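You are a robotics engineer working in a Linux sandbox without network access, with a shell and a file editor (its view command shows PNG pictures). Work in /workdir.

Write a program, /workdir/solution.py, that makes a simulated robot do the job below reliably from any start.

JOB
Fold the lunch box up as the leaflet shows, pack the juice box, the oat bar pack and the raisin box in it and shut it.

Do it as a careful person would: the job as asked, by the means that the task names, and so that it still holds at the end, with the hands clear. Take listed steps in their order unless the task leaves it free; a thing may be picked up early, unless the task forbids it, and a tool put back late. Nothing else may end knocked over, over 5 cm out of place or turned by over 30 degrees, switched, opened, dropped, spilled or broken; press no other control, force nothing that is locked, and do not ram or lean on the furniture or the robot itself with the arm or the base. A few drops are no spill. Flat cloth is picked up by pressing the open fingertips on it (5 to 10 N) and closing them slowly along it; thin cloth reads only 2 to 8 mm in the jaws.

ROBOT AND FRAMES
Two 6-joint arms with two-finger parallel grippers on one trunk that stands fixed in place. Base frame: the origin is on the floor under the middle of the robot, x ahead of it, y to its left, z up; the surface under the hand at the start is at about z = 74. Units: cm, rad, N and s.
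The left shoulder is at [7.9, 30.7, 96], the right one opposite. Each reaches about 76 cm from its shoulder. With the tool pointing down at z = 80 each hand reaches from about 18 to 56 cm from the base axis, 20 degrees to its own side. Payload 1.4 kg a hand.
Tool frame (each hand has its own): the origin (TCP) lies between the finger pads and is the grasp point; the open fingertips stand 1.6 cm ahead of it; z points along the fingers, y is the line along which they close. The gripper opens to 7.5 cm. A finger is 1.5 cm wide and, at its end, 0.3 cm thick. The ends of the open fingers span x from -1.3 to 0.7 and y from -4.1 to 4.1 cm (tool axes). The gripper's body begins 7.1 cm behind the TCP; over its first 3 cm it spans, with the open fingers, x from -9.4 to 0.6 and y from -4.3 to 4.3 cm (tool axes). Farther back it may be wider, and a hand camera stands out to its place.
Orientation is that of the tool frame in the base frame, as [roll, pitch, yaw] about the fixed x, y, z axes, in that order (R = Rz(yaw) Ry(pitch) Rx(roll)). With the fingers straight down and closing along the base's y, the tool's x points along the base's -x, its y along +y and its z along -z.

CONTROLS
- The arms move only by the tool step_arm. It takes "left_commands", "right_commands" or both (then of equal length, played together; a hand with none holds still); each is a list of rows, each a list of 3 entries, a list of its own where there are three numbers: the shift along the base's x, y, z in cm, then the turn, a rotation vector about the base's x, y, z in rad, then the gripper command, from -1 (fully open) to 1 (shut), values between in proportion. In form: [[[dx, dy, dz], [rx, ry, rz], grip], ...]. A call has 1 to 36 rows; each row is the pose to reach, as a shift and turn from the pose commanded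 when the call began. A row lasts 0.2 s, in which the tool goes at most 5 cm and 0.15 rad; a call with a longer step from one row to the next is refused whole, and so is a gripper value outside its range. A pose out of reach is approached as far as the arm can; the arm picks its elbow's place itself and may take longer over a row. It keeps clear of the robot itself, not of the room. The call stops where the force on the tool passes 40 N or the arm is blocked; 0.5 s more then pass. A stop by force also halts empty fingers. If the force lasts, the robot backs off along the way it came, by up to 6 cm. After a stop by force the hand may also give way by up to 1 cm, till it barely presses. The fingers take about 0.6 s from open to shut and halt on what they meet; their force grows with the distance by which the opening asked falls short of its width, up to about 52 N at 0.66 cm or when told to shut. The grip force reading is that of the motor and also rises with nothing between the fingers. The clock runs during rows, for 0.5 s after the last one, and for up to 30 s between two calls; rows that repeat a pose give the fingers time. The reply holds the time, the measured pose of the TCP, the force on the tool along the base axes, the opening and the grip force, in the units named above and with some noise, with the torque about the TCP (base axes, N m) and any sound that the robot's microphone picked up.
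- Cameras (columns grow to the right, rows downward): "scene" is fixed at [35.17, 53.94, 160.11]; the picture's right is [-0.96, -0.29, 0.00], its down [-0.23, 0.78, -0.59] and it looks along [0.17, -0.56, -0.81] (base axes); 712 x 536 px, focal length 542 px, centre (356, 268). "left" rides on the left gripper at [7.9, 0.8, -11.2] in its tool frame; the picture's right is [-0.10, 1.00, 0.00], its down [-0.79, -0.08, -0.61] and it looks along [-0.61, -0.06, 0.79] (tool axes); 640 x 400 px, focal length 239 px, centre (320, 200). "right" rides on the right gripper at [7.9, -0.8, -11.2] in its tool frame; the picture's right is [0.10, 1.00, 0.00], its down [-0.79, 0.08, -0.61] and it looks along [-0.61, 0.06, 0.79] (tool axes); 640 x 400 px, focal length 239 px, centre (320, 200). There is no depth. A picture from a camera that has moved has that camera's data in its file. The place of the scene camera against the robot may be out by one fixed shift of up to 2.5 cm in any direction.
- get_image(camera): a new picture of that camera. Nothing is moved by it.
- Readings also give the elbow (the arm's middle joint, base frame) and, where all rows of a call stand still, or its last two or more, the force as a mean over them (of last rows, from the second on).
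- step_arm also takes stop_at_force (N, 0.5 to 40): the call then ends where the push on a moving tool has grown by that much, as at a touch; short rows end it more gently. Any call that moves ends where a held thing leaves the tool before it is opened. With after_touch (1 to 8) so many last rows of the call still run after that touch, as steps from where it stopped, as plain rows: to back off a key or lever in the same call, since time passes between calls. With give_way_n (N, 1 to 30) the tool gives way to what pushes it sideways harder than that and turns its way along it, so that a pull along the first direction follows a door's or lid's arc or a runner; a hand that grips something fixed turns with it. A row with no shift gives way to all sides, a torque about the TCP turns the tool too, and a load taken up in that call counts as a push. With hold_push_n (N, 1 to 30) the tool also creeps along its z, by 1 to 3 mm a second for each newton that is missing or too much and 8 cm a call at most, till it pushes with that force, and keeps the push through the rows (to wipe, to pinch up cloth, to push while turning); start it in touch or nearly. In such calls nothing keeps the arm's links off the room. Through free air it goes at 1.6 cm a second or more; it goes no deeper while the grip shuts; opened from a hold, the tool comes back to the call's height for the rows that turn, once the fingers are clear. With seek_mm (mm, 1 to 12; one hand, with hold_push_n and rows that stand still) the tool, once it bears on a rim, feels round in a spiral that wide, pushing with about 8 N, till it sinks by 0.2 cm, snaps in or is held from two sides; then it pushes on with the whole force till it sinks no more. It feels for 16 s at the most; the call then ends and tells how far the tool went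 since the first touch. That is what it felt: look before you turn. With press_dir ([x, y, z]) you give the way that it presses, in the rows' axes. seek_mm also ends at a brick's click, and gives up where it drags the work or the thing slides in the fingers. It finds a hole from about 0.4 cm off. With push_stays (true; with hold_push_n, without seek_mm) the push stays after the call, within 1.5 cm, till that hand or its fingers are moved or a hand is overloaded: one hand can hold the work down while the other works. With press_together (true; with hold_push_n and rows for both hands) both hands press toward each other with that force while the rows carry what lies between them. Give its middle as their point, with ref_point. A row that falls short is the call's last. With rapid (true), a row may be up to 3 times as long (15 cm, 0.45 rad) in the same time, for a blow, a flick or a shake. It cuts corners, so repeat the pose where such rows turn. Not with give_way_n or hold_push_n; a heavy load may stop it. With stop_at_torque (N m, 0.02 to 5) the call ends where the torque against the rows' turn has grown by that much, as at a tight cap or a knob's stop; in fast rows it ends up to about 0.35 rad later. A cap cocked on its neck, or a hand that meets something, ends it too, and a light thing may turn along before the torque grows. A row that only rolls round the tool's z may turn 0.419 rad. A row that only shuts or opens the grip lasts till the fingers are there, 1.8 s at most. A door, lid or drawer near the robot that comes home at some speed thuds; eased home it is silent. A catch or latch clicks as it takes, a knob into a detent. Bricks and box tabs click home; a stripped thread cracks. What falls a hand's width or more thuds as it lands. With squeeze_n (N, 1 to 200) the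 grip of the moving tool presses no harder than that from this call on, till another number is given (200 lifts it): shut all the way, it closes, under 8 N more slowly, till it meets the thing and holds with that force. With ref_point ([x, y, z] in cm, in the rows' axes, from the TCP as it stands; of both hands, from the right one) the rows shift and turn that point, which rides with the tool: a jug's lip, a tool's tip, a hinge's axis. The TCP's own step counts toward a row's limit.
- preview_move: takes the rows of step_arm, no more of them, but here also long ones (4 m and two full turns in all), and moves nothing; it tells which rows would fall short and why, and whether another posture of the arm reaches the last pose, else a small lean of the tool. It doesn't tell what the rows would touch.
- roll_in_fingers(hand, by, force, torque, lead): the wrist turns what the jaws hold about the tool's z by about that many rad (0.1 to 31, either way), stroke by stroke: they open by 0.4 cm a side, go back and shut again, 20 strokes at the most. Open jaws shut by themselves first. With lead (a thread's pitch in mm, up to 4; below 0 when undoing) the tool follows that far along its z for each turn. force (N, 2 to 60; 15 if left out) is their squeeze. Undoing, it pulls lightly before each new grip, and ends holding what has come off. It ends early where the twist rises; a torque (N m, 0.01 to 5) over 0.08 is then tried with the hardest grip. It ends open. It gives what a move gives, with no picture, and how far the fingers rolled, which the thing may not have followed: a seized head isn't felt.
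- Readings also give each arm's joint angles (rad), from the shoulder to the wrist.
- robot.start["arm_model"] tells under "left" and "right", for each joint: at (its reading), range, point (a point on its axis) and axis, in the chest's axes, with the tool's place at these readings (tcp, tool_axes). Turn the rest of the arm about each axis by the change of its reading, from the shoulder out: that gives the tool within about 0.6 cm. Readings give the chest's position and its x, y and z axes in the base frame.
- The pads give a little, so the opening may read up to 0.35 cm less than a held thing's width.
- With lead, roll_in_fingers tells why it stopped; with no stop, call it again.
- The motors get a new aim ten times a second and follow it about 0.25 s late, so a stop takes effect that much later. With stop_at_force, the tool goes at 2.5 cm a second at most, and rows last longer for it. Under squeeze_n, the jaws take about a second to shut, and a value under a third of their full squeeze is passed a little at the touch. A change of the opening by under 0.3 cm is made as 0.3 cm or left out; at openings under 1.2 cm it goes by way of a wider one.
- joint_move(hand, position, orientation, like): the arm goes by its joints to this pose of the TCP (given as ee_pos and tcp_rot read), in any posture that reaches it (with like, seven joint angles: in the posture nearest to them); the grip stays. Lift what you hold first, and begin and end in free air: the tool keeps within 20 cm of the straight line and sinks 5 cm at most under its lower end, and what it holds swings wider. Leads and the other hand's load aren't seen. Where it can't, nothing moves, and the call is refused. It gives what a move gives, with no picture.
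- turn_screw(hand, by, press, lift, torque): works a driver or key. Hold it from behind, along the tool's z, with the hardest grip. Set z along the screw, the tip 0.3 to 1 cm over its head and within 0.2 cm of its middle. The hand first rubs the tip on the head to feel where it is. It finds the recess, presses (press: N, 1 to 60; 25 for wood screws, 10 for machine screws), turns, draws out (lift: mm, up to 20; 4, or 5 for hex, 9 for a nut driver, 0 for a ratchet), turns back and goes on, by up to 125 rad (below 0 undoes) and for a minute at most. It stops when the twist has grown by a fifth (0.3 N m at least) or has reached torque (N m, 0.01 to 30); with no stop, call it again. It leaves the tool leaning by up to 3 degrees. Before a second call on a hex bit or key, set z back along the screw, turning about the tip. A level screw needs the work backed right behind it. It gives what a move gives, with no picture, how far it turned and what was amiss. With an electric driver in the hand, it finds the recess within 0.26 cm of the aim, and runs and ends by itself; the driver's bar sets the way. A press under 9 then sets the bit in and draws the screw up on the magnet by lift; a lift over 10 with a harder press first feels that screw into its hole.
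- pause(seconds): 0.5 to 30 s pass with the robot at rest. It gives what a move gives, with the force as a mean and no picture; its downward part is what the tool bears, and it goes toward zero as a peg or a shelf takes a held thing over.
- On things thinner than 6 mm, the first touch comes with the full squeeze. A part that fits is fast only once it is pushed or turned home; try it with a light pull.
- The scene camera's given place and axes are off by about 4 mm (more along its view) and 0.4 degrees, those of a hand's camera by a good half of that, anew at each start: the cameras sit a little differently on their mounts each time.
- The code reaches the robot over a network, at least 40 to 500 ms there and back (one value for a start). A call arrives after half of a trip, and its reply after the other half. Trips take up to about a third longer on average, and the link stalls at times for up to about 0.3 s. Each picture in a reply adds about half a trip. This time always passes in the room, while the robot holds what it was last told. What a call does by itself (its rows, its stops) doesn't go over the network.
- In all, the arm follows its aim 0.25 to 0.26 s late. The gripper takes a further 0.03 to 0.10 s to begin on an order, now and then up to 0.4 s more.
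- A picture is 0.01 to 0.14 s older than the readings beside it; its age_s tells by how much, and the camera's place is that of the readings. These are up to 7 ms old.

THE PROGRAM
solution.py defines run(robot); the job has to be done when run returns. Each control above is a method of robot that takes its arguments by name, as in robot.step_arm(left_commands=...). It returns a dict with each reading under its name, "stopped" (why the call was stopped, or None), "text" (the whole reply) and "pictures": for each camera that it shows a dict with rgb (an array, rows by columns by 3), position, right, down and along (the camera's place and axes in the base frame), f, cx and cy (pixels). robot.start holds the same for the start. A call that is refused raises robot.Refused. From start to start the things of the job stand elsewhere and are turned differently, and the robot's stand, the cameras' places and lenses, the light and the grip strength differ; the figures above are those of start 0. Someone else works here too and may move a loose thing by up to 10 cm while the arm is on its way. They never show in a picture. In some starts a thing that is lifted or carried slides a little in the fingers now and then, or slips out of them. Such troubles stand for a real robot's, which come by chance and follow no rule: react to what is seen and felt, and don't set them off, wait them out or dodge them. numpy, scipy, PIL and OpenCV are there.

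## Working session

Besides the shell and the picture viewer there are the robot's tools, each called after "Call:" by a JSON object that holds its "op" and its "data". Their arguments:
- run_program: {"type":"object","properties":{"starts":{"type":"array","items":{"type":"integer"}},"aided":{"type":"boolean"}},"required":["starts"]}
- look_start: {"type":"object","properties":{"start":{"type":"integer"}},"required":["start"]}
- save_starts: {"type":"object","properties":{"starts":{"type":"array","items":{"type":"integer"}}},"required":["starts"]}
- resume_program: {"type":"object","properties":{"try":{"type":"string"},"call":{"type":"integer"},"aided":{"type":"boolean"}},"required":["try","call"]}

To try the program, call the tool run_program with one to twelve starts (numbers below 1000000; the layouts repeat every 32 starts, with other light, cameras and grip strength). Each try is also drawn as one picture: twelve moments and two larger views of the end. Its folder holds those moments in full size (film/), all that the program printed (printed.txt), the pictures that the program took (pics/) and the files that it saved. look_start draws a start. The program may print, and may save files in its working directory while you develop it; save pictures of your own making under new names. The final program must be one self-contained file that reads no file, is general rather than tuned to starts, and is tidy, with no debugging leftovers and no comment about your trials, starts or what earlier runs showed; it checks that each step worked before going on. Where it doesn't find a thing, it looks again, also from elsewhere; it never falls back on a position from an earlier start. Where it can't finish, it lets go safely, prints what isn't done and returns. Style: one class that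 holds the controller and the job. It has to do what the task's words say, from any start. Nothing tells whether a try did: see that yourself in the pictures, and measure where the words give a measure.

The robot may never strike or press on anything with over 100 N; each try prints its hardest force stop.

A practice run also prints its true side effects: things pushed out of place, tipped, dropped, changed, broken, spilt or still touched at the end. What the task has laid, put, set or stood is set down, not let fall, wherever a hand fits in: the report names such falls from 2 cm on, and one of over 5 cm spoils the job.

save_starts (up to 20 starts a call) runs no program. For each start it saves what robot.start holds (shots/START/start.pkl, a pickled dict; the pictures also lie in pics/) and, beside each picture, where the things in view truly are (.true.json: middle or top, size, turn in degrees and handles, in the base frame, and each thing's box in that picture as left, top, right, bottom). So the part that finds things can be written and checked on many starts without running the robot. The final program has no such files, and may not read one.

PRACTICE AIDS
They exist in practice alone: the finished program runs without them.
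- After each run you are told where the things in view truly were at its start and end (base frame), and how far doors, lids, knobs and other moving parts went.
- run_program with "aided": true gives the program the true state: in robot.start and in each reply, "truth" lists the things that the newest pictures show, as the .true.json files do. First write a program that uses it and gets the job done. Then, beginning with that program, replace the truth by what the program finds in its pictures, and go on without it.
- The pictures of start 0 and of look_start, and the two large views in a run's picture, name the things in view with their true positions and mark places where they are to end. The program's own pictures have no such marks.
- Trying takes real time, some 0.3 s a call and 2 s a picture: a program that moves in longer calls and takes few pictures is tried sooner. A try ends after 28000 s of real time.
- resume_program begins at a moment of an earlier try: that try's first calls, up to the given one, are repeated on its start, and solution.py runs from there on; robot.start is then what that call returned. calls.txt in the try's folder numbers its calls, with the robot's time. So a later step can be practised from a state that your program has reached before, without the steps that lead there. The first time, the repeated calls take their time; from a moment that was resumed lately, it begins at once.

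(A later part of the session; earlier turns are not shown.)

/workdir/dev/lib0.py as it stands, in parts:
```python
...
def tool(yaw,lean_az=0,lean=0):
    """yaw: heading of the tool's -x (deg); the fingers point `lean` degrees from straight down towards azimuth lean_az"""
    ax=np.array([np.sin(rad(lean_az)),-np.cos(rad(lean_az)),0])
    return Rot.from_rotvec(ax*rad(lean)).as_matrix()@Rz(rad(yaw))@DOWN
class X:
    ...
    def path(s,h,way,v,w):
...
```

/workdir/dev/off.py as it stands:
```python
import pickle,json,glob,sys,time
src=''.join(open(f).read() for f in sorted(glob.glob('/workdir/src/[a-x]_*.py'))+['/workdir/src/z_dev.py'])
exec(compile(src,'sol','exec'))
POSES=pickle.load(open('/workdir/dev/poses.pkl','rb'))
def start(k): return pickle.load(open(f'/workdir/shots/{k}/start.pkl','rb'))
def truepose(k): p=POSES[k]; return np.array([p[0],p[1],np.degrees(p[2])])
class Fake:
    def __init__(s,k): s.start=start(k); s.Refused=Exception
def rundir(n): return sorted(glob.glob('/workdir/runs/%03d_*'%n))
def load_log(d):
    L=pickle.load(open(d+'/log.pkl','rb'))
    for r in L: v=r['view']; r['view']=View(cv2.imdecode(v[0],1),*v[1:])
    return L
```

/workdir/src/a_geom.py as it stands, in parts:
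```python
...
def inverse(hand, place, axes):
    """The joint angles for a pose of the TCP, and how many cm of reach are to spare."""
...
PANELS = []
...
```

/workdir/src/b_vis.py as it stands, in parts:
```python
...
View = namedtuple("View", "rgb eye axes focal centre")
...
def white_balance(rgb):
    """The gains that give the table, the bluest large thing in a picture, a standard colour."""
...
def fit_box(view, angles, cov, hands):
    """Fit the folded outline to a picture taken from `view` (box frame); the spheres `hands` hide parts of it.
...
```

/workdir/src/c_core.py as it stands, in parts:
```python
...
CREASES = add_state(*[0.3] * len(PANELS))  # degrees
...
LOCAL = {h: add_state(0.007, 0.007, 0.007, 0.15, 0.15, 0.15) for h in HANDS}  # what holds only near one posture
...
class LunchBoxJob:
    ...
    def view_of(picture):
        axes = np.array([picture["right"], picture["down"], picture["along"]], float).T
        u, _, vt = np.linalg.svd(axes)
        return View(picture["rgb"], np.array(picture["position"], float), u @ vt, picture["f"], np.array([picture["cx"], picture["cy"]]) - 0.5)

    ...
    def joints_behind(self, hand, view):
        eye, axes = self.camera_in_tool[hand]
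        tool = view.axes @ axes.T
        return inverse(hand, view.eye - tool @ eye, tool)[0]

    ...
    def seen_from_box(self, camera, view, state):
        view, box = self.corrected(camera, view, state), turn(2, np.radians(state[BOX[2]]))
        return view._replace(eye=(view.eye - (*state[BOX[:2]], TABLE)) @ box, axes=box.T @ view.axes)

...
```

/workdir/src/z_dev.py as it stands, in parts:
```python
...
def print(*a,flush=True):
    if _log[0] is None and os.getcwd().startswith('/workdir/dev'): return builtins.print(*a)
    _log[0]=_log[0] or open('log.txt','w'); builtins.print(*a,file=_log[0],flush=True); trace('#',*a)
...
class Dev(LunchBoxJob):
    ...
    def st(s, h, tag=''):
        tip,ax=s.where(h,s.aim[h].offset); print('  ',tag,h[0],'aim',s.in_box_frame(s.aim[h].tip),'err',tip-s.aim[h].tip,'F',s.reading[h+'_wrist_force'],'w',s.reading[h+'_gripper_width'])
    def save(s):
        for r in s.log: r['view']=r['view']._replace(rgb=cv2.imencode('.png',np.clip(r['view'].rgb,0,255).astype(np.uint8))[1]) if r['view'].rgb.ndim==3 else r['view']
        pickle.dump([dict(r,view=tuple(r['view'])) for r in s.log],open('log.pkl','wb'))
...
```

```bash
cd /workdir && for k in 466 512 434 527; do echo == $k; cut -c1-200 runs/103_start$k/log.txt; done; grep -E "^[0-9]+ [0-9]+ (draw|press|drag|let_go)" runs/103_start466/trace.txt | sed -n 7,30p | cut -c1-170; grep -E "^[0-9]+ [0-9]+ (draw|press|drag|let_go)" runs/103_start512/trace.txt | cut -c1-170
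```

```text
== 466
== 0 finding the blank call 0 t 0 real 0 cpu 1
 look 19 r 55/307 BAD [ 47.7  24.5 -16.6] (47.9 24.9 -17.0 t0) 
 edge 31.5 end -47.0 foot [89. 89. 89. 89. 89. 81. 83. 74. 76. 82.] {'j': (array([ 61., -16.,  55.,   2.]), np.float64(0.2)), 'o': (array([ 72., -10.,  83.,   1.]), np.float64(0.1)), 'r': (array([53.,
== 1 making room call 25 t 59 real 104 cpu 15
 sight 27 j [ 60.  -17.5  56.7   1.5] miss 0.35 (61.9 -16.5 75.5 yaw -124.0 t0)
 sight 29 j [ 62.5 -17.4  56.7   1.5] miss 0.10 (61.9 -16.5 75.5 yaw -124.0 t0)
Trouble with putting the juice box aside: the juice box can't be gripped where it lies
 sight 40 j [ 58.6 -17.8  57.2   1.5] miss 0.50 (61.9 -16.5 75.5 yaw -124.0 t0)
 sight 42 j [ 62.6 -17.3  56.6   1.5] miss 0.10 (61.9 -16.5 75.5 yaw -124.0 t0)
Trouble with putting the juice box aside: the juice box can't be gripped where it lies
 sight 53 j [ 60.6 -17.5  56.9   1.5] miss 0.28 (61.9 -16.5 75.5 yaw -124.0 t0)
 sight 55 j [ 62.2 -17.5  56.6   1.5] miss 0.11 (61.9 -16.5 75.5 yaw -124.0 t0)
 sight 63 j [ 36.2 -29.5  90.5   1.5] miss 0.11 (36.9 -28.9 75.5 yaw -90.0 t0)
 sight 65 o [ 67.8 -11.6  79.3   0.9] miss 0.56 (73.0 -9.6 74.9 yaw 82.0 t0)
   ! 69 {'stopped': 'stopped in row 2 (right hand): the force on the tool passed its limit at 40 N (the readings are from after the stop);
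 sight 74 o [ 72.5 -10.5  81.4   0.9] miss 0.08 (73.0 -9.6 74.9 yaw 82.0 t0)
 sight 76 o [ 73.  -10.1  82.6   0.9] miss 0.05 (73.0 -9.6 74.9 yaw 82.0 t0)
 sight 84 o [ 60.  -17.1  82.1   0.9] miss 0.06 (59.7 -16.5 74.9 yaw 81.0 t0)
 sight 92 o [ 51.4 -21.   81.7   0.9] miss 0.08 (51.8 -20.2 74.9 yaw 81.0 t0)
 sight 94 o [ 51.7 -21.   81.3   0.9] miss 0.10 (51.8 -20.2 74.9 yaw 81.0 t0)
 sight 102 o [ 42.8 -29.9  90.5   0.9] miss 0.08 (43.5 -29.1 74.9 yaw 90.0 t0)
 sight 104 r [53.4 -2.9 68.7  1. ] miss 0.13 (53.2 -2.6 75.0 yaw 69.0 t0)
 sight 106 r [53.5 -3.2 69.4  1. ] miss 0.13 (53.2 -2.6 75.0 yaw 69.0 t0)
 sight 114 r [ 49.8 -29.6  89.5   1. ] miss 0.15 (50.2 -29.0 75.0 yaw 90.0 t0)
The lunch box is folded, packed and shut.
== 512
== 0 finding the blank call 0 t 0 real 2 cpu 1
 edge 26.5 end -56.0 foot [89. 89. 89. 77. 67. 69. 72. 74. 76. 89.] {'j': (array([ 43., -21.,  26.,   2.]), np.float64(0.2)), 'o': (array([ 42., -34.,  27.,   1.]), np.float64(0.1)), 'r': (array([ 68.
== 1 making room call 25 t 60 real 131 cpu 17
 sight 27 o [ 42.5 -34.2  26.6   0.9] miss 0.08 (42.4 -34.4 74.9 yaw 26.0 t0)
 sight 29 j [ 42.8 -21.2  26.6   1.5] miss 0.15 (42.5 -21.5 75.6 yaw 26.0 t2)
 sight 31 j [ 42.8 -21.1  26.6   1.5] miss 0.11 (42.5 -21.5 75.6 yaw 26.0 t2)
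 sight 39 j [ 31.2 -30.1  90.2   1.5] miss 0.14 (31.1 -30.2 75.5 yaw 90.0 t0)
 sight 41 r [ 68.3 -13.4 148.2   1. ] miss 0.22 (68.1 -14.0 75.0 yaw 148.0 t0)
 sight 49 r [ 53.7 -20.9 146.7   1. ] miss 0.21 (53.4 -21.2 75.0 yaw 147.0 t0)
 sight 51 r [ 53.8 -21.  -32.9   1. ] miss 0.18 (53.4 -21.2 75.0 yaw 147.0 t0)
 sight 59 r [ 53.4 -29.9  89.7   1. ] miss 0.16 (53.2 -30.3 75.0 yaw -91.0 t0)
The lunch box is folded, packed and shut.
== 434
== 0 finding the blank call 0 t 0 real 1 cpu 1
 look 19 r 189/306 BAD [ 47.9  24.8 -16.4] (47.9 24.9 -17.0 t0) 
 edge 31.5 end -47.0 foot [89. 89. 89. 89. 89. 76. 77. 75. 76. 82.] {'j': (array([ 62., -16.,  56.,   2.]), np.float64(0.1)), 'o': (array([ 73., -10.,  81.,   1.]), np.float64(0.1)), 'r': (array([53.,
== 1 making room call 25 t 61 real 108 cpu 15
 sight 27 j [ 62.  -16.8  56.5   1.5] miss 0.13 (61.9 -16.4 75.5 yaw -124.0 t0)
 sight 29 j [ 62.9 -17.   56.9   1.5] miss 0.08 (61.9 -16.4 75.5 yaw -124.0 t0)
 sight 37 j [ 36.2 -29.7  89.9   1.5] miss 0.11 (36.5 -29.3 75.5 yaw -91.0 t0)
 sight 39 o [ 71.9 -10.2 -98.3   0.9] miss 0.15 (73.0 -9.6 74.9 yaw 82.0 t0)
 sight 47 o [ 73.5  -9.9 -97.3   0.9] miss 0.06 (73.0 -9.6 74.9 yaw 82.0 t0)
 sight 49 o [73.6 -9.8 82.2  0.9] miss 0.06 (73.0 -9.6 74.9 yaw 82.0 t0)
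 sight 57 o [ 60.1 -17.1  82.4   0.9] miss 0.06 (59.5 -16.7 74.9 yaw 81.0 t0)
 sight 65 o [ 51.2 -21.3  81.9   0.9] miss 0.07 (51.3 -20.7 74.9 yaw 81.0 t0)
 sight 67 o [ 51.4 -21.4  81.3   0.9] miss 0.07 (51.3 -20.7 74.9 yaw 81.0 t0)
 sight 75 o [ 43.1 -29.8  89.9   0.9] miss 0.08 (43.4 -29.2 74.9 yaw 89.0 t0)
 sight 77 r [52.7 -3.2 69.   1. ] miss 0.23 (53.2 -2.5 75.0 yaw 69.0 t0)
 sight 79 r [53.6 -2.9 69.8  1. ] miss 0.13 (53.2 -2.5 75.0 yaw 69.0 t0)
 sight 87 r [ 50.2 -29.7  89.6   1. ] miss 0.15 (50.2 -29.2 75.0 yaw 89.0 t0)
The lunch box is folded, packed and shut.
== 527
== 0 finding the blank call 0 t 0 real 0 cpu 1
 edge 27.5 end -47.0 foot [89. 89. 89. 89. 89. 68. 68. 68. 68. 68.] {'j': (array([ 41., -11., -47.,   2.]), np.float64(0.1)), 'r': (array([61.,  5., 86.,  1.]), np.float64(0.1)), 'o': (array([  62.,  
== 1 making room call 25 t 67 real 116 cpu 14
 sight 27 j [ 40.6 -11.7 133.6   1.5] miss 0.13 (40.7 -11.5 75.5 yaw 134.0 t0)
 sight 29 j [ 40.8 -11.8 134.6   1.5] miss 0.14 (40.7 -11.5 75.5 yaw 134.0 t0)
 sight 37 j [ 32.3 -29.9  89.5   1.5] miss 0.12 (32.6 -29.5 75.5 yaw 89.0 t0)
 sight 39 o [62.2 -8.2 40.5  0.9] miss 0.10 (62.0 -8.1 74.9 yaw 40.0 t0)
 sight 41 o [62.4 -8.5 39.9  0.9] miss 0.12 (62.0 -8.1 74.9 yaw 40.0 t0)
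 sight 49 o [ 39.2 -30.   89.9   0.9] miss 0.11 (39.5 -29.6 74.9 yaw 89.0 t0)
 sight 51 r [61.1  5.2 85.   1. ] miss 0.22 (61.0 5.4 75.0 yaw -93.0 t0)
 sight 59 r [49.5 -6.2 85.7  1. ] miss 0.13 (49.3 -5.9 75.0 yaw -94.0 t0)
 sight 61 r [49.6 -6.2 86.7  1. ] miss 0.17 (49.3 -5.9 75.0 yaw -94.0 t0)
   ! 64 {'stopped': 'stopped in row 8 (right hand): the held thing left the tool; the commanded pose is now the measured one'}
Trouble with putting the raisin box aside: it slipped out of the fingers
 sight 75 r [ 48.9 -10.7  94.8   1. ] miss 0.13 (48.8 -10.7 75.0 yaw -86.0 t0)
 sight 77 r [ 49.  -11.1  94.8   1. ] miss 0.17 (48.8 -10.7 75.0 yaw -86.0 t0)
 sight 85 r [ 46.5 -29.7  90.    1. ] miss 0.16 (46.7 -29.5 75.0 yaw -90.0 t0)
The lunch box is folded, packed and shut.
72 178 let_go r 8 aim [ 18.4 -39.3  10. ] push [0. 0. 0.] err [-0.3  0.2 -0.5] F [-0.7, 0.0, 0.0] w 0.0
77 190 draw_pack r 18 aim [ 34.6 -25.4   7.8] push [0. 0. 0.] err [-0.   0.2  0.5] F [2.7, 0.8, 1.5] w 0.0
78 191 press r 2 aim [ 34.6 -25.4   3.3] push [0. 0. 0.] err [-0.1  0.   0.1] F [3.2, 1.5, -0.2] w 0.0
79 192 press r 2 aim [ 34.6 -25.4   1.8] push [0. 0. 0.] err [-0.2  0.1  0. ] F [-2.8, -1.1, 2.1] w 0.0
80 193 press r 2 aim [ 34.6 -25.4   1.8] push [-0. -0. -5.] err [-0.4  0.2 -0.6] F [-5.7, -1.8, 5.5] w 0.0
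81 196 drag r 13 aim [ 22.9 -36.4   1.8] push [-2. -1. -5.] err [-0.3 -0.1 -0.5] F [2.3, 1.6, 3.6] w 0.0
82 198 let_go r 8 aim [ 22.9 -36.4  10. ] push [0. 0. 0.] err [-0.3 -0.  -0.4] F [1.0, 0.6, -1.1] w 0.0
85 208 draw_pack r 19 aim [ 24.1 -35.9   7.8] push [0. 0. 0.] err [-0.6  0.1 -0.4] F [-0.2, -0.6, 0.6] w 0.0
86 209 press r 2 aim [ 24.1 -35.9   3.3] push [0. 0. 0.] err [-0.6  0.1 -0.5] F [0.4, 0.2, -0.9] w 0.0
87 210 press r 2 aim [ 24.1 -35.9   1.8] push [0. 0. 0.] err [-0.4  0.2 -0.1] F [-5.6, -1.8, 0.3] w 0.0
88 211 press r 1 aim [ 24.1 -35.9   1.8] push [-0. -0. -5.] err [-0.6 -0.1 -0.4] F [-7.3, -1.1, 6.3] w 0.0
89 214 drag r 12 aim [ 16.9 -42.    1.8] push [-2.  -0.9 -5. ] err [-0.4 -0.1 -0.5] F [3.4, 1.8, 4.0] w 0.0
90 216 let_go r 8 aim [ 16.9 -42.   10. ] push [0. 0. 0.] err [-0.3 -0.1 -0.3] F [-0.7, -0.4, -0.7] w 0.0
42 102 draw_pack r 19 aim [ 15.6 -22.4   8. ] push [0. 0. 0.] err [0.  0.4 0.1] F [-8.5, -3.9, -0.7] w 0.0
43 104 press r 2 aim [ 15.6 -22.4   3.5] push [0. 0. 0.] err [0.1 0.2 0.2] F [2.9, 0.8, -0.7] w 0.0
44 104 press r 2 aim [ 15.6 -22.4   2. ] push [0. 0. 0.] err [0.1 0.4 0.2] F [3.5, 1.5, 0.7] w 0.0
45 106 press r 2 aim [ 15.6 -22.4   2. ] push [-0. -0. -5.] err [ 0.   0.5 -0.1] F [-8.2, -3.1, 6.8] w 0.0
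46 109 drag r 13 aim [ -0.3 -20.6   2. ] push [-2.  -0.9 -5. ] err [-0.4 -0.4 -0.2] F [1.7, 0.9, 4.8] w 0.0
47 111 let_go r 8 aim [ -0.3 -20.6  10. ] push [0. 0. 0.] err [-0.1 -0.3 -0.2] F [0.7, 0.6, -1.1] w 0.0
```

View /workdir/runs/103_start512/film.png

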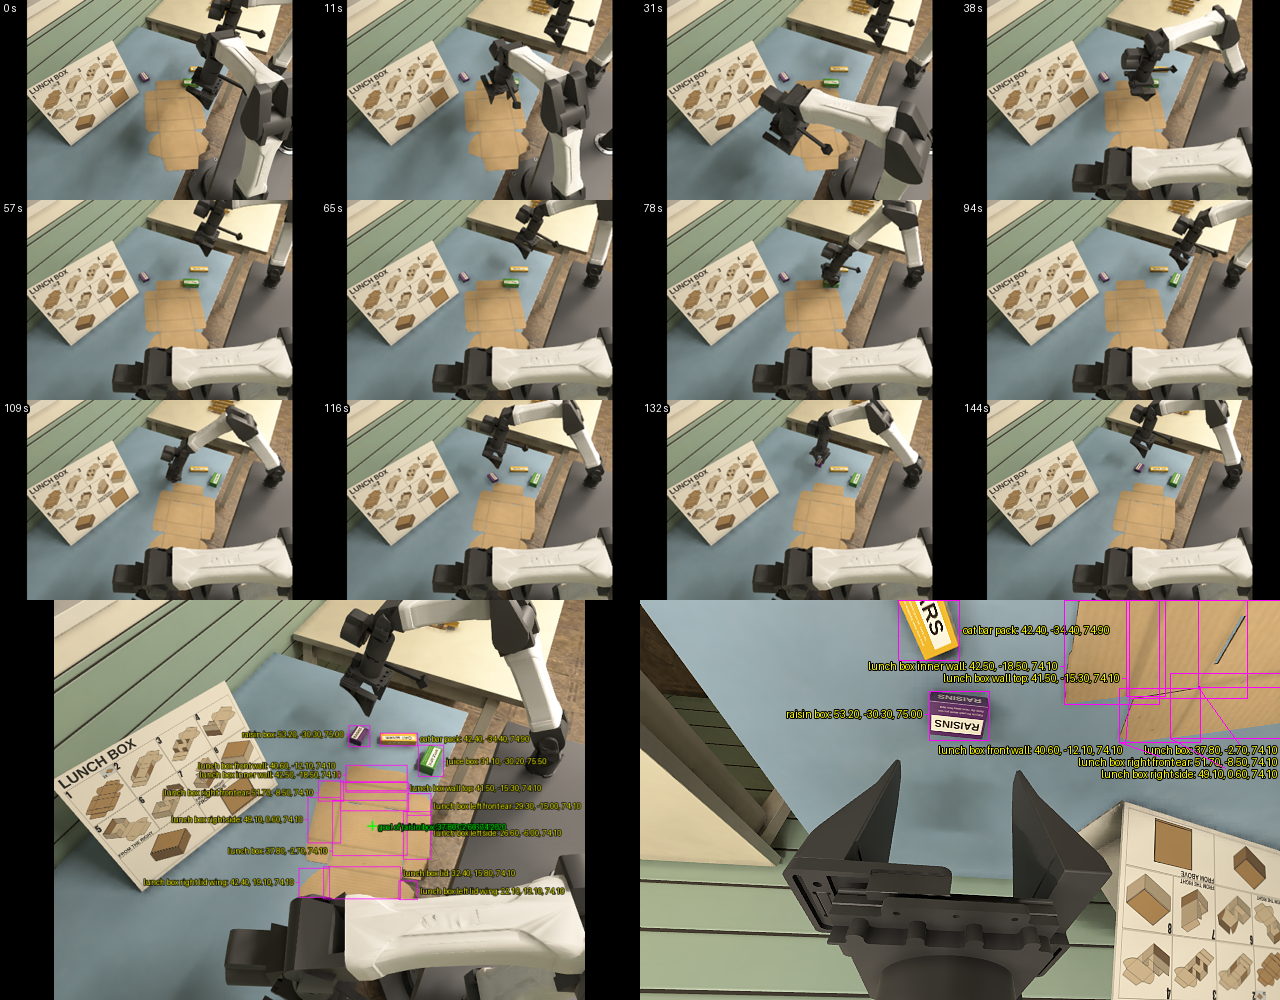

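```bash
cd /workdir && cat > dev/picof.py <<'EOF'
import sys,glob,os
from PIL import Image
d=sys.argv[1]; ns=[int(a) for a in sys.argv[2:]]
calls=[l.split() for l in open(d+'/calls.txt') if l.strip() and l.split()[0].isdigit()]
gi=[int(c[0]) for c in calls if c[3]=='get_image']
pics=sorted([f for f in glob.glob(d+'/pics/*.png') if not os.path.basename(f).startswith('000')],key=lambda f:int(os.path.basename(f).split('_')[0]))
W=Image.new('RGB',(640*min(3,len(ns)),400*((len(ns)+2)//3)))
for i,n in enumerate(ns): W.paste(Image.open(pics[gi.index(n)]).convert('RGB'),(640*(i%3),400*(i//3)))
W.save('/tmp/m.png')
EOF
python3 dev/picof.py runs/103_start466 19 27 40 53 65 74; grep -E "^(18|2[4-8]|39|52|6[4-9]|7[0-3]) " runs/103_start466/trace.txt | cut -c1-170
```

```text
18 46 calibrate r 23 aim [ -5.2 -15.8  12. ] push [0. 0. 0.] err [0.4 0.2 1. ] F [-5.5, -4.1, -0.9] w 7.5
24 59 park r 11 aim [ -2.1 -70.   20. ] push [0. 0. 0.] err [ 0.1  0.  -0. ] F [1.5, -0.9, 0.8] w 7.5
26 65 sight_at r 18 aim [ 20.3 -38.   13. ] push [0. 0. 0.] err [-0.1  0.  -0.3] F [6.3, 1.5, 0.3] w 7.5
28 68 pick r 13 aim [ 23.5 -36.9   8. ] push [0. 0. 0.] err [-0.2 -0.1 -0.1] F [-3.7, -0.9, -0.3] w 7.5
39 97 sight_at r 18 aim [ 20.8 -38.8  13. ] push [0. 0. 0.] err [0.2 0.1 0.4] F [5.3, 1.1, 1.0] w 7.5
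52 131 sight_at r 18 aim [ 20.8 -38.8  13. ] push [0. 0. 0.] err [0.1 0.2 0.8] F [3.4, 0.1, 1.2] w 7.5
64 164 sight_at r 14 aim [ 18.8 -35.5  13. ] push [0. 0. 0.] err [-0.   0.1 -0.6] F [8.0, 1.3, 0.8] w 7.47
66 168 draw_pack r 17 aim [ 30.1 -28.3   7.8] push [0. 0. 0.] err [-0.3 -0.2 -0.9] F [7.5, 4.4, -0.7] w 0.0
67 169 press r 2 aim [ 30.1 -28.3   3.3] push [0. 0. 0.] err [-0.4 -0.1 -0.9] F [-6.5, -2.1, 0.7] w 0.0
68 170 press r 2 aim [ 30.1 -28.3   1.8] push [0. 0. 0.] err [-0.  0.  0.] F [-3.5, -2.1, 1.3] w 0.0
69 171 press r 2 aim [ 29.  -28.9  -0.3] push [0. 0. 0.] err [0. 0. 0.] F [3.3, 2.3, -0.9] w 0.0
70 172 press r 2 aim [ 30.1 -28.3   1.8] push [-0. -0. -4.] err [-1.3 -0.5 -2.1] F [4.1, 0.9, 1.7] w 0.0
71 176 drag r 13 aim [ 18.4 -39.3   1.8] push [-2. -1. -5.] err [-1.3  0.3 -1.9] F [-1.5, 0.8, 1.9] w 0.0
72 178 let_go r 8 aim [ 18.4 -39.3  10. ] push [0. 0. 0.] err [-0.3  0.2 -0.5] F [-0.7, 0.0, 0.0] w 0.0
73 183 sight_at r 21 aim [ 15.2 -41.4  13. ] push [0. 0. 0.] err [-0.2  0.  -0.1] F [2.3, -0.3, 0.0] w 7.48
```

View /tmp/m.png

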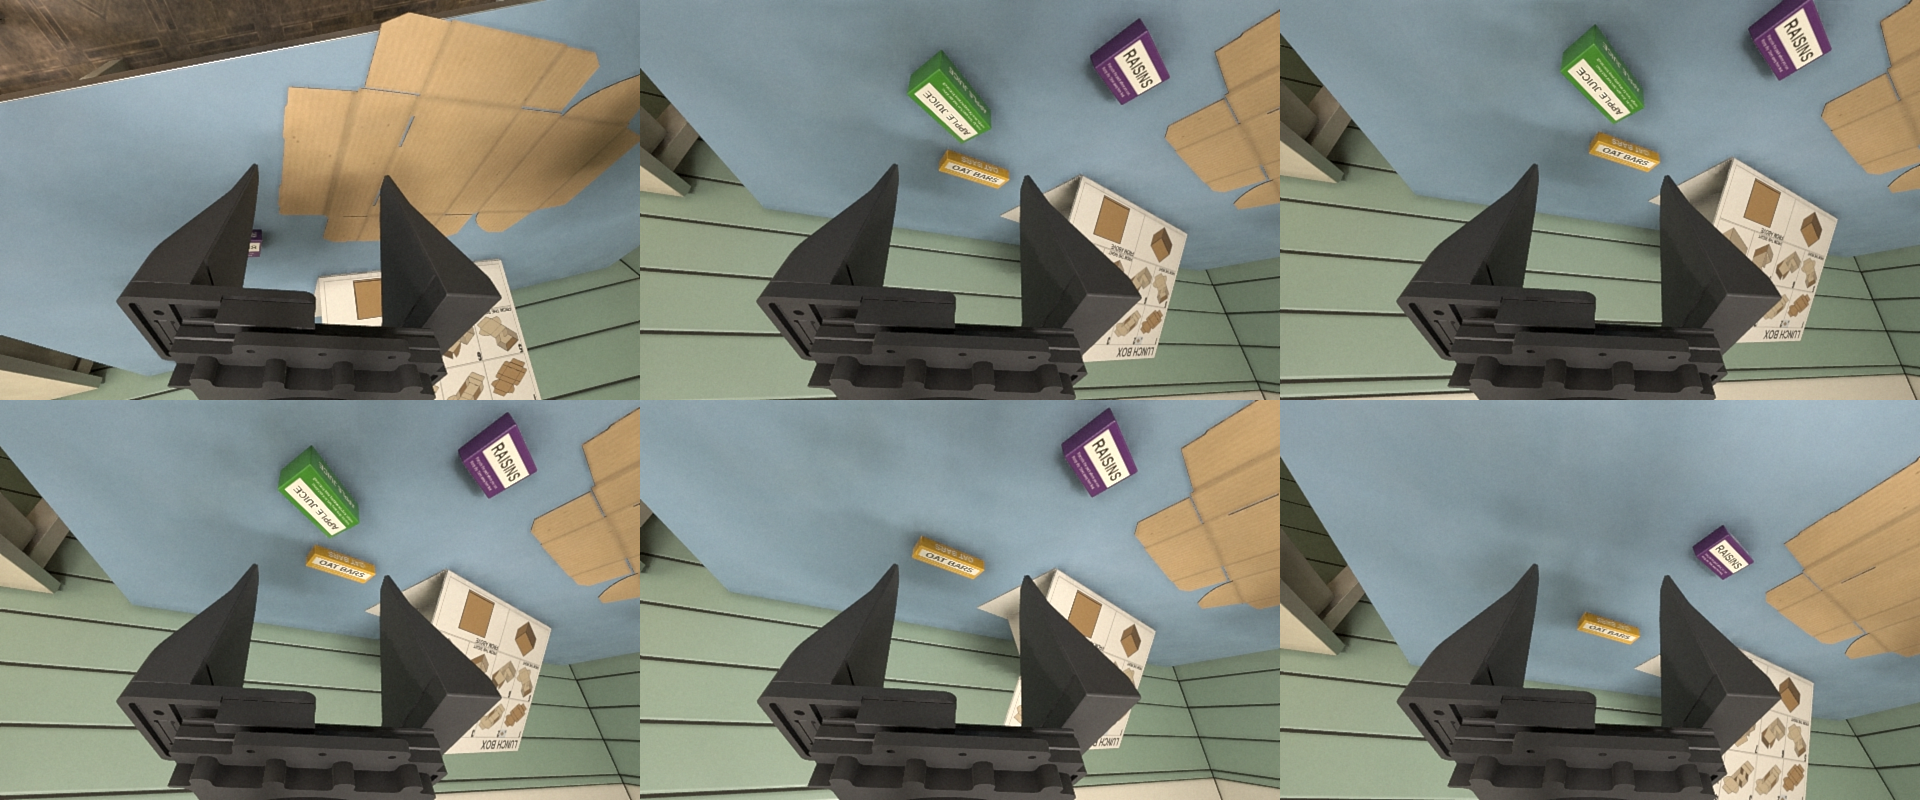

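```bash
cd /workdir/dev && cat > c19.py <<'EOF'
exec(open('off.py').read())
np.set_printoptions(precision=2)
for k in (466,434,498,402):
    L=load_log(f'/workdir/runs/103_start{k}')
    j=Dev(Fake(18)); fin=[r for r in L if r['n']<=25][-1]['after']
    for r in L:
        if r['camera']=='scene' or r['n']>25: continue
        h=r['camera']; j.camera_in_tool=r['cit']; st=fin.copy(); st[LOCAL[h]]=0
        v=r['view']; seen=j.seen_from_box(h,v,st)
        cov=np.diag(np.r_[[.05]*3,[1.2]*3,[.3]*len(PANELS)]**2)
        f=fit_box(seen,st[CREASES],cov,np.zeros((1,4))+(0,0,-50,1))
        q=j.joints_behind(h,v); eye,axes=j.camera_in_tool[h]; tool=v.axes@axes.T
        print(k,r['n'],h[0],'q',q,'spare %.2f'%inverse(h,v.eye-tool@eye,tool)[1],'fit',f.change is not None and (np.degrees(f.change[:3]),f.change[3:6],round(f.match,2)))
EOF
python3 c19.py | sed 's/array//g' | cut -c1-200
```

```text
466 4 l q [ 0.03  0.4   1.53  1.    1.57 -0.01] spare 10.31 fit (([-0.01, -0.14,  0.13]), ([-0.04,  0.09, -0.03]), np.float64(0.94))
466 6 l q [-0.15  0.48  1.72  0.77  1.55  1.06] spare 13.43 fit (([ 0.05, -0.08, -0.08]), ([ 0.02, -0.3 ,  0.05]), np.float64(0.89))
466 8 l q [ 0.23  0.48  1.67  0.82  1.59 -1.02] spare 12.63 fit (([0.17, 0.02, 0.1 ]), ([-0.05, -0.11, -0.02]), np.float64(0.91))
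466 10 l q [0.21 0.63 1.58 0.76 1.57 0.01] spare 11.08 fit (([ 0.05,  0.38, -0.18]), ([0.09, 0.06, 0.16]), np.float64(0.84))
466 15 r q [ 0.94  0.88  0.75  1.15  1.57 -0.  ] spare 1.67 fit (([-0.08, -0.08,  0.02]), ([-0.04,  0.16, -0.01]), np.float64(0.86))
466 17 r q [ 0.99  1.03  0.73  1.28  1.54 -1.11] spare 1.56 fit (([ 0.27, -0.43, -0.  ]), ([-0.29, -0.29, -0.24]), np.float64(0.8))
466 19 r q [0.77 1.   0.72 1.26 1.5  1.01] spare 1.46 fit (([-4.12,  1.87,  0.27]), ([-0.95, -1.67, -2.11]), np.float64(0.9))
466 21 r q [ 0.82  1.11  0.69  1.18  1.51 -0.05] spare 1.31 fit (([-0.05, -0.26,  0.  ]), ([-0.09, -0.31, -0.08]), np.float64(0.79))
434 4 l q [0.   0.46 1.44 1.03 1.57 0.  ] spare 9.07 fit (([0.11, 0.24, 0.18]), ([ 0.19, -0.11,  0.13]), np.float64(0.89))
434 6 l q [-0.18  0.47  1.72  0.77  1.53  1.05] spare 13.56 fit (([-0.18, -0.18, -0.25]), ([-0.02, -0.02,  0.1 ]), np.float64(0.92))
434 8 l q [ 0.21  0.47  1.68  0.82  1.58 -1.01] spare 12.77 fit (([ 0.18, -0.35,  0.16]), ([-0.29,  0.02, -0.15]), np.float64(0.83))
434 10 l q [0.2  0.62 1.58 0.76 1.55 0.01] spare 11.11 fit (([ 0.24, -0.33, -0.05]), ([-0.14, -0.07, -0.15]), np.float64(0.8))
434 15 r q [0.94 0.88 0.75 1.16 1.57 0.  ] spare 1.65 fit (([-0.08, -0.08,  0.03]), ([-0.07,  0.12, -0.05]), np.float64(0.87))
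434 17 r q [ 1.    1.01  0.78  1.25  1.54 -1.11] spare 1.87 fit (([ 0.25, -0.49,  0.02]), ([-0.25, -0.24, -0.23]), np.float64(0.82))
434 19 r q [0.78 0.97 0.76 1.23 1.5  1.01] spare 1.71 fit (([-2.19,  0.94,  0.31]), ([-0.78, -1.01, -1.32]), np.float64(0.89))
434 21 r q [ 0.82  1.11  0.69  1.18  1.52 -0.04] spare 1.30 fit (([-0.07, -0.29,  0.02]), ([-0.09, -0.26, -0.07]), np.float64(0.8))
498 4 l q [0.08 0.52 1.35 1.06 1.57 0.  ] spare 7.75 fit (([-0.24, -0.15,  0.01]), ([-0.06,  0.29,  0.04]), np.float64(0.96))
498 6 l q [-0.15  0.48  1.69  0.8   1.56  1.05] spare 12.97 fit (([ 0.13, -0.12, -0.01]), ([-0.13, -0.35, -0.04]), np.float64(0.9))
498 8 l q [ 0.22  0.47  1.66  0.83  1.59 -1.03] spare 12.54 fit (([0.08, 0.1 , 0.17]), ([ 0.11, -0.18, -0.01]), np.float64(0.92))
498 10 l q [0.21 0.62 1.58 0.77 1.57 0.01] spare 11.10 fit (([ 0.59, -0.48,  0.25]), ([-0.17, -0.54, -0.19]), np.float64(0.83))
498 15 r q [ 0.93  0.89  0.73  1.17  1.57 -0.  ] spare 1.56 fit (([-0.05, -0.17,  0.09]), ([-0.07,  0.17, -0.04]), np.float64(0.87))
498 17 r q [ 0.99  1.05  0.72  1.29  1.54 -1.12] spare 1.46 fit (([-0.25, -0.22, -0.  ]), ([-0.09,  0.05,  0.  ]), np.float64(0.87))
498 19 r q [0.78 1.01 0.74 1.26 1.49 1.01] spare 1.60 fit (([-2.5 ,  0.95,  0.25]), ([-0.57, -0.8 , -1.09]), np.float64(0.89))
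498 21 r q [ 0.82  1.12  0.69  1.18  1.52 -0.05] spare 1.28 fit (([ 0.07, -0.28,  0.01]), ([-0.09, -0.3 , -0.08]), np.float64(0.75))
402 4 l q [0.06 0.47 1.43 1.03 1.57 0.  ] spare 8.81 fit (([-0.13, -0.14,  0.08]), ([-0.05,  0.17,  0.  ]), np.float64(0.95))
402 6 l q [-0.15  0.47  1.7   0.79  1.55  1.06] spare 13.22 fit (([ 0.07, -0.06,  0.03]), ([-0.05, -0.2 ,  0.02]), np.float64(0.91))
402 8 l q [ 0.22  0.47  1.66  0.84  1.59 -1.03] spare 12.39 fit (([0.18, 0.14, 0.12]), ([ 0.03, -0.23, -0.03]), np.float64(0.9))
402 10 l q [0.21 0.61 1.57 0.78 1.56 0.01] spare 11.06 fit (([ 0.12,  0.3 , -0.27]), ([0.11, 0.03, 0.14]), np.float64(0.84))
402 15 r q [ 0.94  0.89  0.73  1.17  1.57 -0.  ] spare 1.56 fit (([-0.03, -0.2 ,  0.06]), ([-0.06,  0.12, -0.07]), np.float64(0.9))
402 17 r q [ 0.99  1.03  0.74  1.28  1.54 -1.12] spare 1.62 fit (([ 0.09, -0.48, -0.03]), ([-0.3 , -0.27, -0.22]), np.float64(0.84))
402 19 r q [0.77 1.   0.74 1.25 1.5  1.01] spare 1.62 fit (([-4.49,  1.79,  0.23]), ([-0.93, -1.54, -2.11]), np.float64(0.89))
402 21 r q [ 0.82  1.11  0.68  1.19  1.52 -0.05] spare 1.22 fit (([ 0.1 , -0.29,  0.06]), ([-0.1 , -0.29, -0.12]), np.float64(0.78))
```

```bash
cd /workdir && cat > solution.py <<'EOF'
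import numpy as np
def run(robot):
    r=robot.start
    print(r['time'],r['right_ee_pos'],r['right_tcp_rot'],r['right_joint angles'])
    for i in range(14):
        r=robot.get_image(camera='right'); p=r['pictures']['right']
        print(r.get('time'),r.get('right_ee_pos'),r.get('right_joint angles'),p['position'],p['along'],p.get('age_s'))
    for i in range(6):
        r=robot.pause(seconds=0.5); print(r['time'],r['right_ee_pos'],r['right_tcp_rot'],r['right_joint angles'])
EOF
```

```text
(no output)
```

Call:
{"op": "resume_program", "data": {"try": "runs/103_start466", "call": 18}}

```text
start 466: the program ran to its end; ended at 54 s after 20 calls; force stops 0; side effects: none; picture: runs/104_start466/film.png
truly, at the start (base frame, cm): lunch box middle [47.9, 24.9, 74.1], turned -17.0 degrees; juice box middle [61.9, -16.5, 75.5], turned -124.0 degrees; lunch box inside top [48.0, 25.0, 74.2], turned -17.0 degrees; oat bar pack middle [73.0, -9.6, 74.9], turned 82.0 degrees; raisin box middle [53.2, -2.6, 75.0], turned 69.0 degrees; lunch box left front ear middle [34.0, 19.2, 74.1], turned to -0.0 degrees (shut 90.0, open 0.0); lunch box inner wall middle [43.2, 9.1, 74.1], turned to -0.0 degrees (shut 90.0, open 0.0); lunch box wall top middle [44.1, 12.3, 74.1], turned to -0.0 degrees (shut 90.0, open 0.0); lunch box left side middle [36.7, 28.3, 74.1], turned to -0.0 degrees (shut 90.0, open 0.0); lunch box front wall middle [45.1, 15.5, 74.1], turned to -0.0 degrees (shut 90.0, open 0.0); lunch box left back ear middle [39.5, 37.3, 74.1], turned to 0.0 degrees (shut 90.0, open 0.0); lunch box right front ear middle [56.4, 12.5, 74.1], turned to -0.0 degrees (shut 90.0, open 0.0); lunch box back wall middle [50.8, 34.3, 74.1], turned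 to -0.0 degrees (shut 90.0, open 0.0); lunch box right side middle [59.1, 21.5, 74.1], turned to -0.0 degrees (shut 90.0, open 0.0); lunch box left lid wing middle [43.5, 46.7, 74.1], turned to 0.0 degrees (shut 90.0, open 0.0); lunch box right back ear middle [61.8, 30.5, 74.1], turned to 0.0 degrees (shut 90.0, open 0.0)
truly, at the end (base frame, cm): lunch box middle [47.9, 24.9, 74.1], turned -17.0 degrees; juice box middle [61.9, -16.5, 75.5], turned -124.0 degrees; lunch box inside top [48.0, 25.0, 74.2], turned -17.0 degrees; oat bar pack middle [73.0, -9.6, 74.9], turned 82.0 degrees; raisin box middle [53.2, -2.6, 75.0], turned 69.0 degrees; lunch box inner wall middle [43.2, 9.1, 74.1], turned to -0.0 degrees (shut 90.0, open 0.0); lunch box wall top middle [44.1, 12.3, 74.1], turned to -0.0 degrees (shut 90.0, open 0.0); lunch box front wall middle [45.1, 15.5, 74.1], turned to -0.0 degrees (shut 90.0, open 0.0); lunch box left front ear middle [34.0, 19.2, 74.1], turned to -0.0 degrees (shut 90.0, open 0.0); lunch box left side middle [36.7, 28.3, 74.1], turned to -0.0 degrees (shut 90.0, open 0.0); lunch box right front ear middle [56.4, 12.5, 74.1], turned to -0.0 degrees (shut 90.0, open 0.0); lunch box left back ear middle [39.5, 37.3, 74.1], turned to 0.0 degrees (shut 90.0, open 0.0); lunch box left lid wing middle [43.5, 46.7, 74.1], turned to 0.0 degrees (shut 90.0, open 0.0); lunch box right side middle [59.1, 21.5, 74.1], turned to -0.0 degrees (shut 90.0, open 0.0); lunch box back wall middle [50.8, 34.3, 74.1], turned to -0.0 degrees (shut 90.0, open 0.0); lunch box right back ear middle [61.8, 30.5, 74.1], turned to 0.0 degrees (shut 90.0, open 0.0)
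truly, parts that move: lunch box left front ear turns from 90 (shut) to 0 (open) degrees: -0 at the start, -0 to -0 on the way, -0 at the end; lunch box inner wall turns from 90 (shut) to 0 (open) degrees: -0 at the start, -0 to -0 on the way, -0 at the end; lunch box wall top turns from 90 (shut) to 0 (open) degrees: -0 at the start, -0 to -0 on the way, -0 at the end; lunch box left side turns from 90 (shut) to 0 (open) degrees: -0 at the start, -0 to -0 on the way, -0 at the end; lunch box front wall turns from 90 (shut) to 0 (open) degrees: -0 at the start, -0 to -0 on the way, -0 at the end; lunch box left back ear turns from 90 (shut) to 0 (open) degrees: 0 at the start, 0 to 0 on the way, 0 at the end; lunch box right front ear turns from 90 (shut) to 0 (open) degrees: -0 at the start, -0 to -0 on the way, -0 at the end; lunch box back wall turns from 90 (shut) to 0 (open) degrees: -0 at the start, -0 to -0 on the way, -0 at the end
46.0 [38.86, 9.08, 88.66] [2.967, 0.021, 2.908] [0.775, 1.004, 0.0, 0.717, 1.262, 1.496, 1.012]
None None None [30.29  8.25 99.75] [ 0.6568  0.0486 -0.7525] 0.039
None None None [30.29  8.28 99.85] [ 0.6605  0.052  -0.7491] 0.055
None None None [30.3   8.27 99.36] [ 0.6531  0.045  -0.7559] 0.052
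None None None [30.19  8.19 99.32] [ 0.6466  0.0385 -0.7619] 0.029
None None None [30.18  8.17 99.37] [ 0.6457  0.0377 -0.7626] 0.026
None None None [30.2   8.16 99.39] [ 0.6463  0.0381 -0.7622] 0.046
None None None [30.2   8.16 99.38] [ 0.646   0.0378 -0.7625] 0.032
None None None [30.19  8.15 99.37] [ 0.6456  0.0374 -0.7628] 0.052
None None None [30.2   8.15 99.38] [ 0.6458  0.0375 -0.7627] 0.049
None None None [30.19  8.15 99.37] [ 0.6456  0.0373 -0.7629] 0.046
None None None [30.22  8.22 99.51] [ 0.649   0.041  -0.7597] 0.042
None None None [30.24  8.23 99.55] [ 0.6502  0.0421 -0.7586] 0.039
None None None [30.24  8.23 99.55] [ 0.6502  0.0421 -0.7586] 0.036
None None None [30.24  8.23 99.55] [ 0.6502  0.0421 -0.7586] 0.032
48.8 [38.79, 8.96, 88.66] [2.974, 0.018, 2.908] [0.775, 1.005, 0.0, 0.714, 1.271, 1.496, 1.012]
49.9 [38.79, 8.97, 88.66] [2.974, 0.018, 2.908] [0.773, 1.005, 0.0, 0.712, 1.271, 1.496, 1.012]
51.0 [38.8, 8.97, 88.67] [2.974, 0.018, 2.908] [0.773, 1.007, 0.0, 0.712, 1.271, 1.496, 1.012]
52.1 [38.8, 8.97, 88.67] [2.974, 0.018, 2.908] [0.773, 1.007, 0.0, 0.712, 1.272, 1.496, 1.012]
53.1 [38.81, 8.97, 88.67] [2.974, 0.018, 2.908] [0.773, 1.007, 0.0, 0.712, 1.272, 1.496, 1.012]
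54.2 [38.82, 8.98, 88.67] [2.974, 0.018, 2.908] [0.773, 1.007, 0.0, 0.71, 1.272, 1.496, 1.012]
```

```bash
cd /workdir/dev && cat ../runs/104_start466/calls.txt | tail -22 | tr '\n' ';'; cat > c20.py <<'EOF'
exec(open('off.py').read())
from PIL import Image
np.set_printoptions(precision=2)
L=load_log(f'/workdir/runs/103_start466'); r=[r for r in L if r['n']<=25][-1]
j=Dev(Fake(18)); st=r['after'].copy(); j.camera_in_tool=r['cit']; h='right'; st[LOCAL[h]]=0
g=white_balance(np.array(Image.open('/workdir/runs/103_start466/pics/000_right.png').convert('RGB')))
for f in sorted(glob.glob('/workdir/runs/104_start466/pics/*right.png')):
    p=json.load(open(f[:-4]+'.json')); p['rgb']=np.array(Image.open(f).convert('RGB'))*g
    v=j.view_of(p); seen=j.seen_from_box(h,v,st)
    cov=np.diag(np.r_[[.05]*3,[1.2]*3,[.3]*len(PANELS)]**2)
    fit=fit_box(seen,st[CREASES],cov,np.zeros((1,4))+(0,0,-50,1))
    print(f[-14:],p['position'],fit.change is not None and (np.degrees(fit.change[:3]),fit.change[3:6],round(fit.match,2)))
EOF
python3 c20.py | sed 's/array//g' | cut -c1-200
```

```text
17 40.0 s get_image;18 46.0 s step_arm;19 46.1 s get_image;20 46.2 s get_image;21 46.3 s get_image;22 46.5 s get_image;23 46.6 s get_image;24 46.7 s get_image;25 46.8 s get_image;26 46.9 s get_image;27 47.1 s get_image;28 47.2 s get_image;29 47.3 s get_image;30 47.5 s get_image;31 47.6 s get_image;32 47.7 s get_image;33 48.8 s pause;34 49.9 s pause;35 51.0 s pause;36 52.1 s pause;37 53.1 s pause;38 54.2 s pause;/025_right.png [30.29, 8.25, 99.75] (([-4.11,  1.87,  0.26]), ([-0.99, -1.67, -2.12]), np.float64(0.9))
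/026_right.png [30.29, 8.28, 99.85] (([-4.75,  2.24,  0.25]), ([-0.93, -1.62, -2.24]), np.float64(0.9))
/027_right.png [30.3, 8.27, 99.36] (([-4.67,  2.12,  0.22]), ([-0.92, -1.53, -1.93]), np.float64(0.86))
/028_right.png [30.19, 8.19, 99.32] (([-4.36,  1.9 ,  0.22]), ([-0.84, -1.41, -1.82]), np.float64(0.87))
/029_right.png [30.18, 8.17, 99.37] (([-3.8 ,  1.61,  0.24]), ([-0.75, -1.2 , -1.53]), np.float64(0.88))
/030_right.png [30.2, 8.16, 99.39] (([-3.29,  1.41,  0.28]), ([-0.67, -1.04, -1.28]), np.float64(0.89))
/031_right.png [30.2, 8.16, 99.38] (([-2.57,  1.05,  0.26]), ([-0.59, -0.84, -1.01]), np.float64(0.87))
/032_right.png [30.19, 8.15, 99.37] (([-2.03,  0.81,  0.28]), ([-0.51, -0.69, -0.82]), np.float64(0.88))
/033_right.png [30.2, 8.15, 99.38] (([-1.33,  0.52,  0.29]), ([-0.41, -0.57, -0.52]), np.float64(0.86))
/034_right.png [30.19, 8.15, 99.37] (([-0.63,  0.2 ,  0.3 ]), ([-0.3 , -0.42, -0.21]), np.float64(0.88))
/035_right.png [30.22, 8.22, 99.51] (([-0.18,  0.03,  0.33]), ([-0.21, -0.44, -0.12]), np.float64(0.87))
/036_right.png [30.24, 8.23, 99.55] (([ 0.  , -0.01,  0.33]), ([-0.18, -0.4 , -0.04]), np.float64(0.88))
/037_right.png [30.24, 8.23, 99.55] (([ 0.01, -0.01,  0.33]), ([-0.18, -0.4 , -0.04]), np.float64(0.87))
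/038_right.png [30.24, 8.23, 99.55] (([ 0.02, -0.01,  0.34]), ([-0.17, -0.41, -0.05]), np.float64(0.89))
```

```bash
cd /workdir/dev && cat > c21.py <<'EOF'
exec(open('off.py').read())
np.set_printoptions(precision=2)
S=pickle.load(open('sights.pkl','rb')); R=pickle.load(open('s4.pkl','rb'))
j=Dev(Fake(18)); Z=[]
for s,r in zip(S,R):
    if r[0] is None or s['inbox'] or r[0][4]>0.6: continue
    v=View(*s['view']); eye,axes=j.camera_in_tool['right']; tool=v.axes@axes.T
    sp=inverse('right',v.eye-tool@eye,tool)[1]; Z.append((sp,np.linalg.norm(r[0][:2]-s['true'][:2]),r[0][4],r[0][0]-s['true'][0]))
Z=np.array(Z)
for a,b in ((-5,1),(1,2),(2,3),(3,5),(5,10),(10,40)):
    z=Z[(Z[:,0]>=a)&(Z[:,0]<b)]
    if len(z): print(a,b,len(z),np.percentile(z[:,1],[50,90,99,100]),'dx',np.percentile(z[:,3],[0,10,50,90,100]))
Z=[]
for d in sorted(glob.glob('/workdir/runs/10[123]_*')+glob.glob('/workdir/runs/09[5-9]_*')):
    if not os.path.exists(d+'/log.pkl'): continue
    for r in pickle.load(open(d+'/log.pkl','rb')):
        h=r['camera']
        if h=='scene' or r['n']<6 or 'decide' in r: continue
        v=View(*r['view']); eye,axes=r['cit'][h]; tool=v.axes@axes.T
        sp=inverse(h,v.eye-tool@eye,tool)[1]; bad=np.array_equal(r['after'],r['state']); loc=np.degrees(np.linalg.norm((r['after']-r['state'])[LOCAL[h][:3]]))
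        Z.append((sp,bad,loc))
        if bad or loc>1.3: print(d[-12:],r['n'],h,'spare %.1f'%sp,bad,'%.1f'%loc)
Z=np.array(Z)
for a,b in ((-5,1),(1,2),(2,3),(3,5),(5,10),(10,40)):
    z=Z[(Z[:,0]>=a)&(Z[:,0]<b)]
    if len(z): print(a,b,len(z),'bad',z[:,1].sum(),np.percentile(z[:,2],[50,90,99,100]))
EOF
python3 c21.py | cut -c1-200 | tail -70
```

```text
-5 1 20 [0.42 0.57 0.69 0.71] dx [-0.5  -0.23  0.25  0.51  0.66]
1 2 17 [0.45 0.61 0.64 0.64] dx [-0.42 -0.26 -0.09  0.15  0.46]
2 3 21 [0.4  0.82 1.05 1.07] dx [-0.52 -0.35 -0.14  0.22  0.38]
3 5 48 [0.57 1.25 2.19 2.41] dx [-1.85 -0.66  0.08  0.43  0.59]
5 10 160 [0.51 1.05 1.49 1.78] dx [-0.79 -0.41 -0.13  0.15  1.08]
10 40 512 [ 0.51  0.92  1.23 13.41] dx [-0.94 -0.54 -0.23  0.14  8.54]
096_start106 19 right spare 1.3 True 0.0
096_start106 116 right spare 0.3 True 0.0
096_start106 148 left spare 1.2 True 0.0
096_start106 259 right spare 2.3 True 0.0
096_start211 266 right spare 14.1 True 0.0
096_start318 156 left spare 8.5 True 0.0
096_start318 212 right spare 14.8 True 0.0
096_start357 151 left spare 2.8 True 0.0
096_start357 152 right spare 27.2 True 0.0
096_start357 168 left spare 5.2 True 0.0
096_start396 220 left spare 19.1 True 0.0
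096_start396 221 right spare 18.3 True 0.0
096_start396 227 left spare 13.5 True 0.0
096_start396 228 right spare 18.3 True 0.0
096_start396 330 right spare 0.3 True 0.0
101_start269 136 right spare 27.7 True 0.0
101_start336 156 left spare 4.8 True 0.0
101_start336 157 right spare 18.3 True 0.0
101_start336 205 left spare 21.0 True 0.0
101_start336 206 right spare 18.5 True 0.0
101_start402 19 right spare 1.6 True 0.0
101_start402 278 left spare 0.6 True 0.0
101_start402 279 right spare 20.3 True 0.0
101_start402 293 left spare 9.1 True 0.0
101_start402 296 right spare 1.1 True 0.0
101_start402 299 left spare 2.9 True 0.0
101_start402 302 right spare 1.8 True 0.0
101_start402 305 left spare 11.4 True 0.0
101_start402 308 right spare 1.4 True 0.0
101_start402 328 left spare 9.1 True 0.0
101_start402 331 right spare 0.9 True 0.0
101_start402 334 left spare 2.7 True 0.0
101_start402 337 right spare 1.7 True 0.0
101_start402 340 left spare 11.3 True 0.0
101_start402 343 right spare 1.4 True 0.0
101_start402 346 left spare 9.6 True 0.0
101_start402 347 right spare 1.3 True 0.0
101_start402 361 left spare 9.1 True 0.0
101_start402 364 right spare 0.9 True 0.0
101_start402 367 left spare 3.1 True 0.0
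101_start402 370 right spare 1.7 True 0.0
101_start402 373 left spare 11.3 True 0.0
101_start402 376 right spare 1.7 True 0.0
101_start436 121 left spare 0.4 True 0.0
101_start436 268 right spare 0.7 True 0.0
102_start434 19 right spare 1.8 True 0.0
102_start501 19 right spare 1.9 True 0.0
102_start506 216 right spare 13.7 True 0.0
103_start402 19 right spare 1.6 True 0.0
103_start434 19 right spare 1.7 True 0.0
103_start466 19 right spare 1.5 True 0.0
103_start498 19 right spare 1.6 True 0.0
103_start522 19 right spare 1.7 True 0.0
-5 1 23 bad 7.0 [0.16 0.37 0.49 0.49]
1 2 177 bad 18.0 [0.17 0.33 0.6  0.74]
2 3 151 bad 4.0 [0.21 0.43 0.68 0.89]
3 5 220 bad 2.0 [0.21 0.37 0.52 0.92]
5 10 470 bad 6.0 [0.19 0.35 0.5  0.54]
10 40 1261 bad 16.0 [0.2  0.39 0.56 0.74]
```

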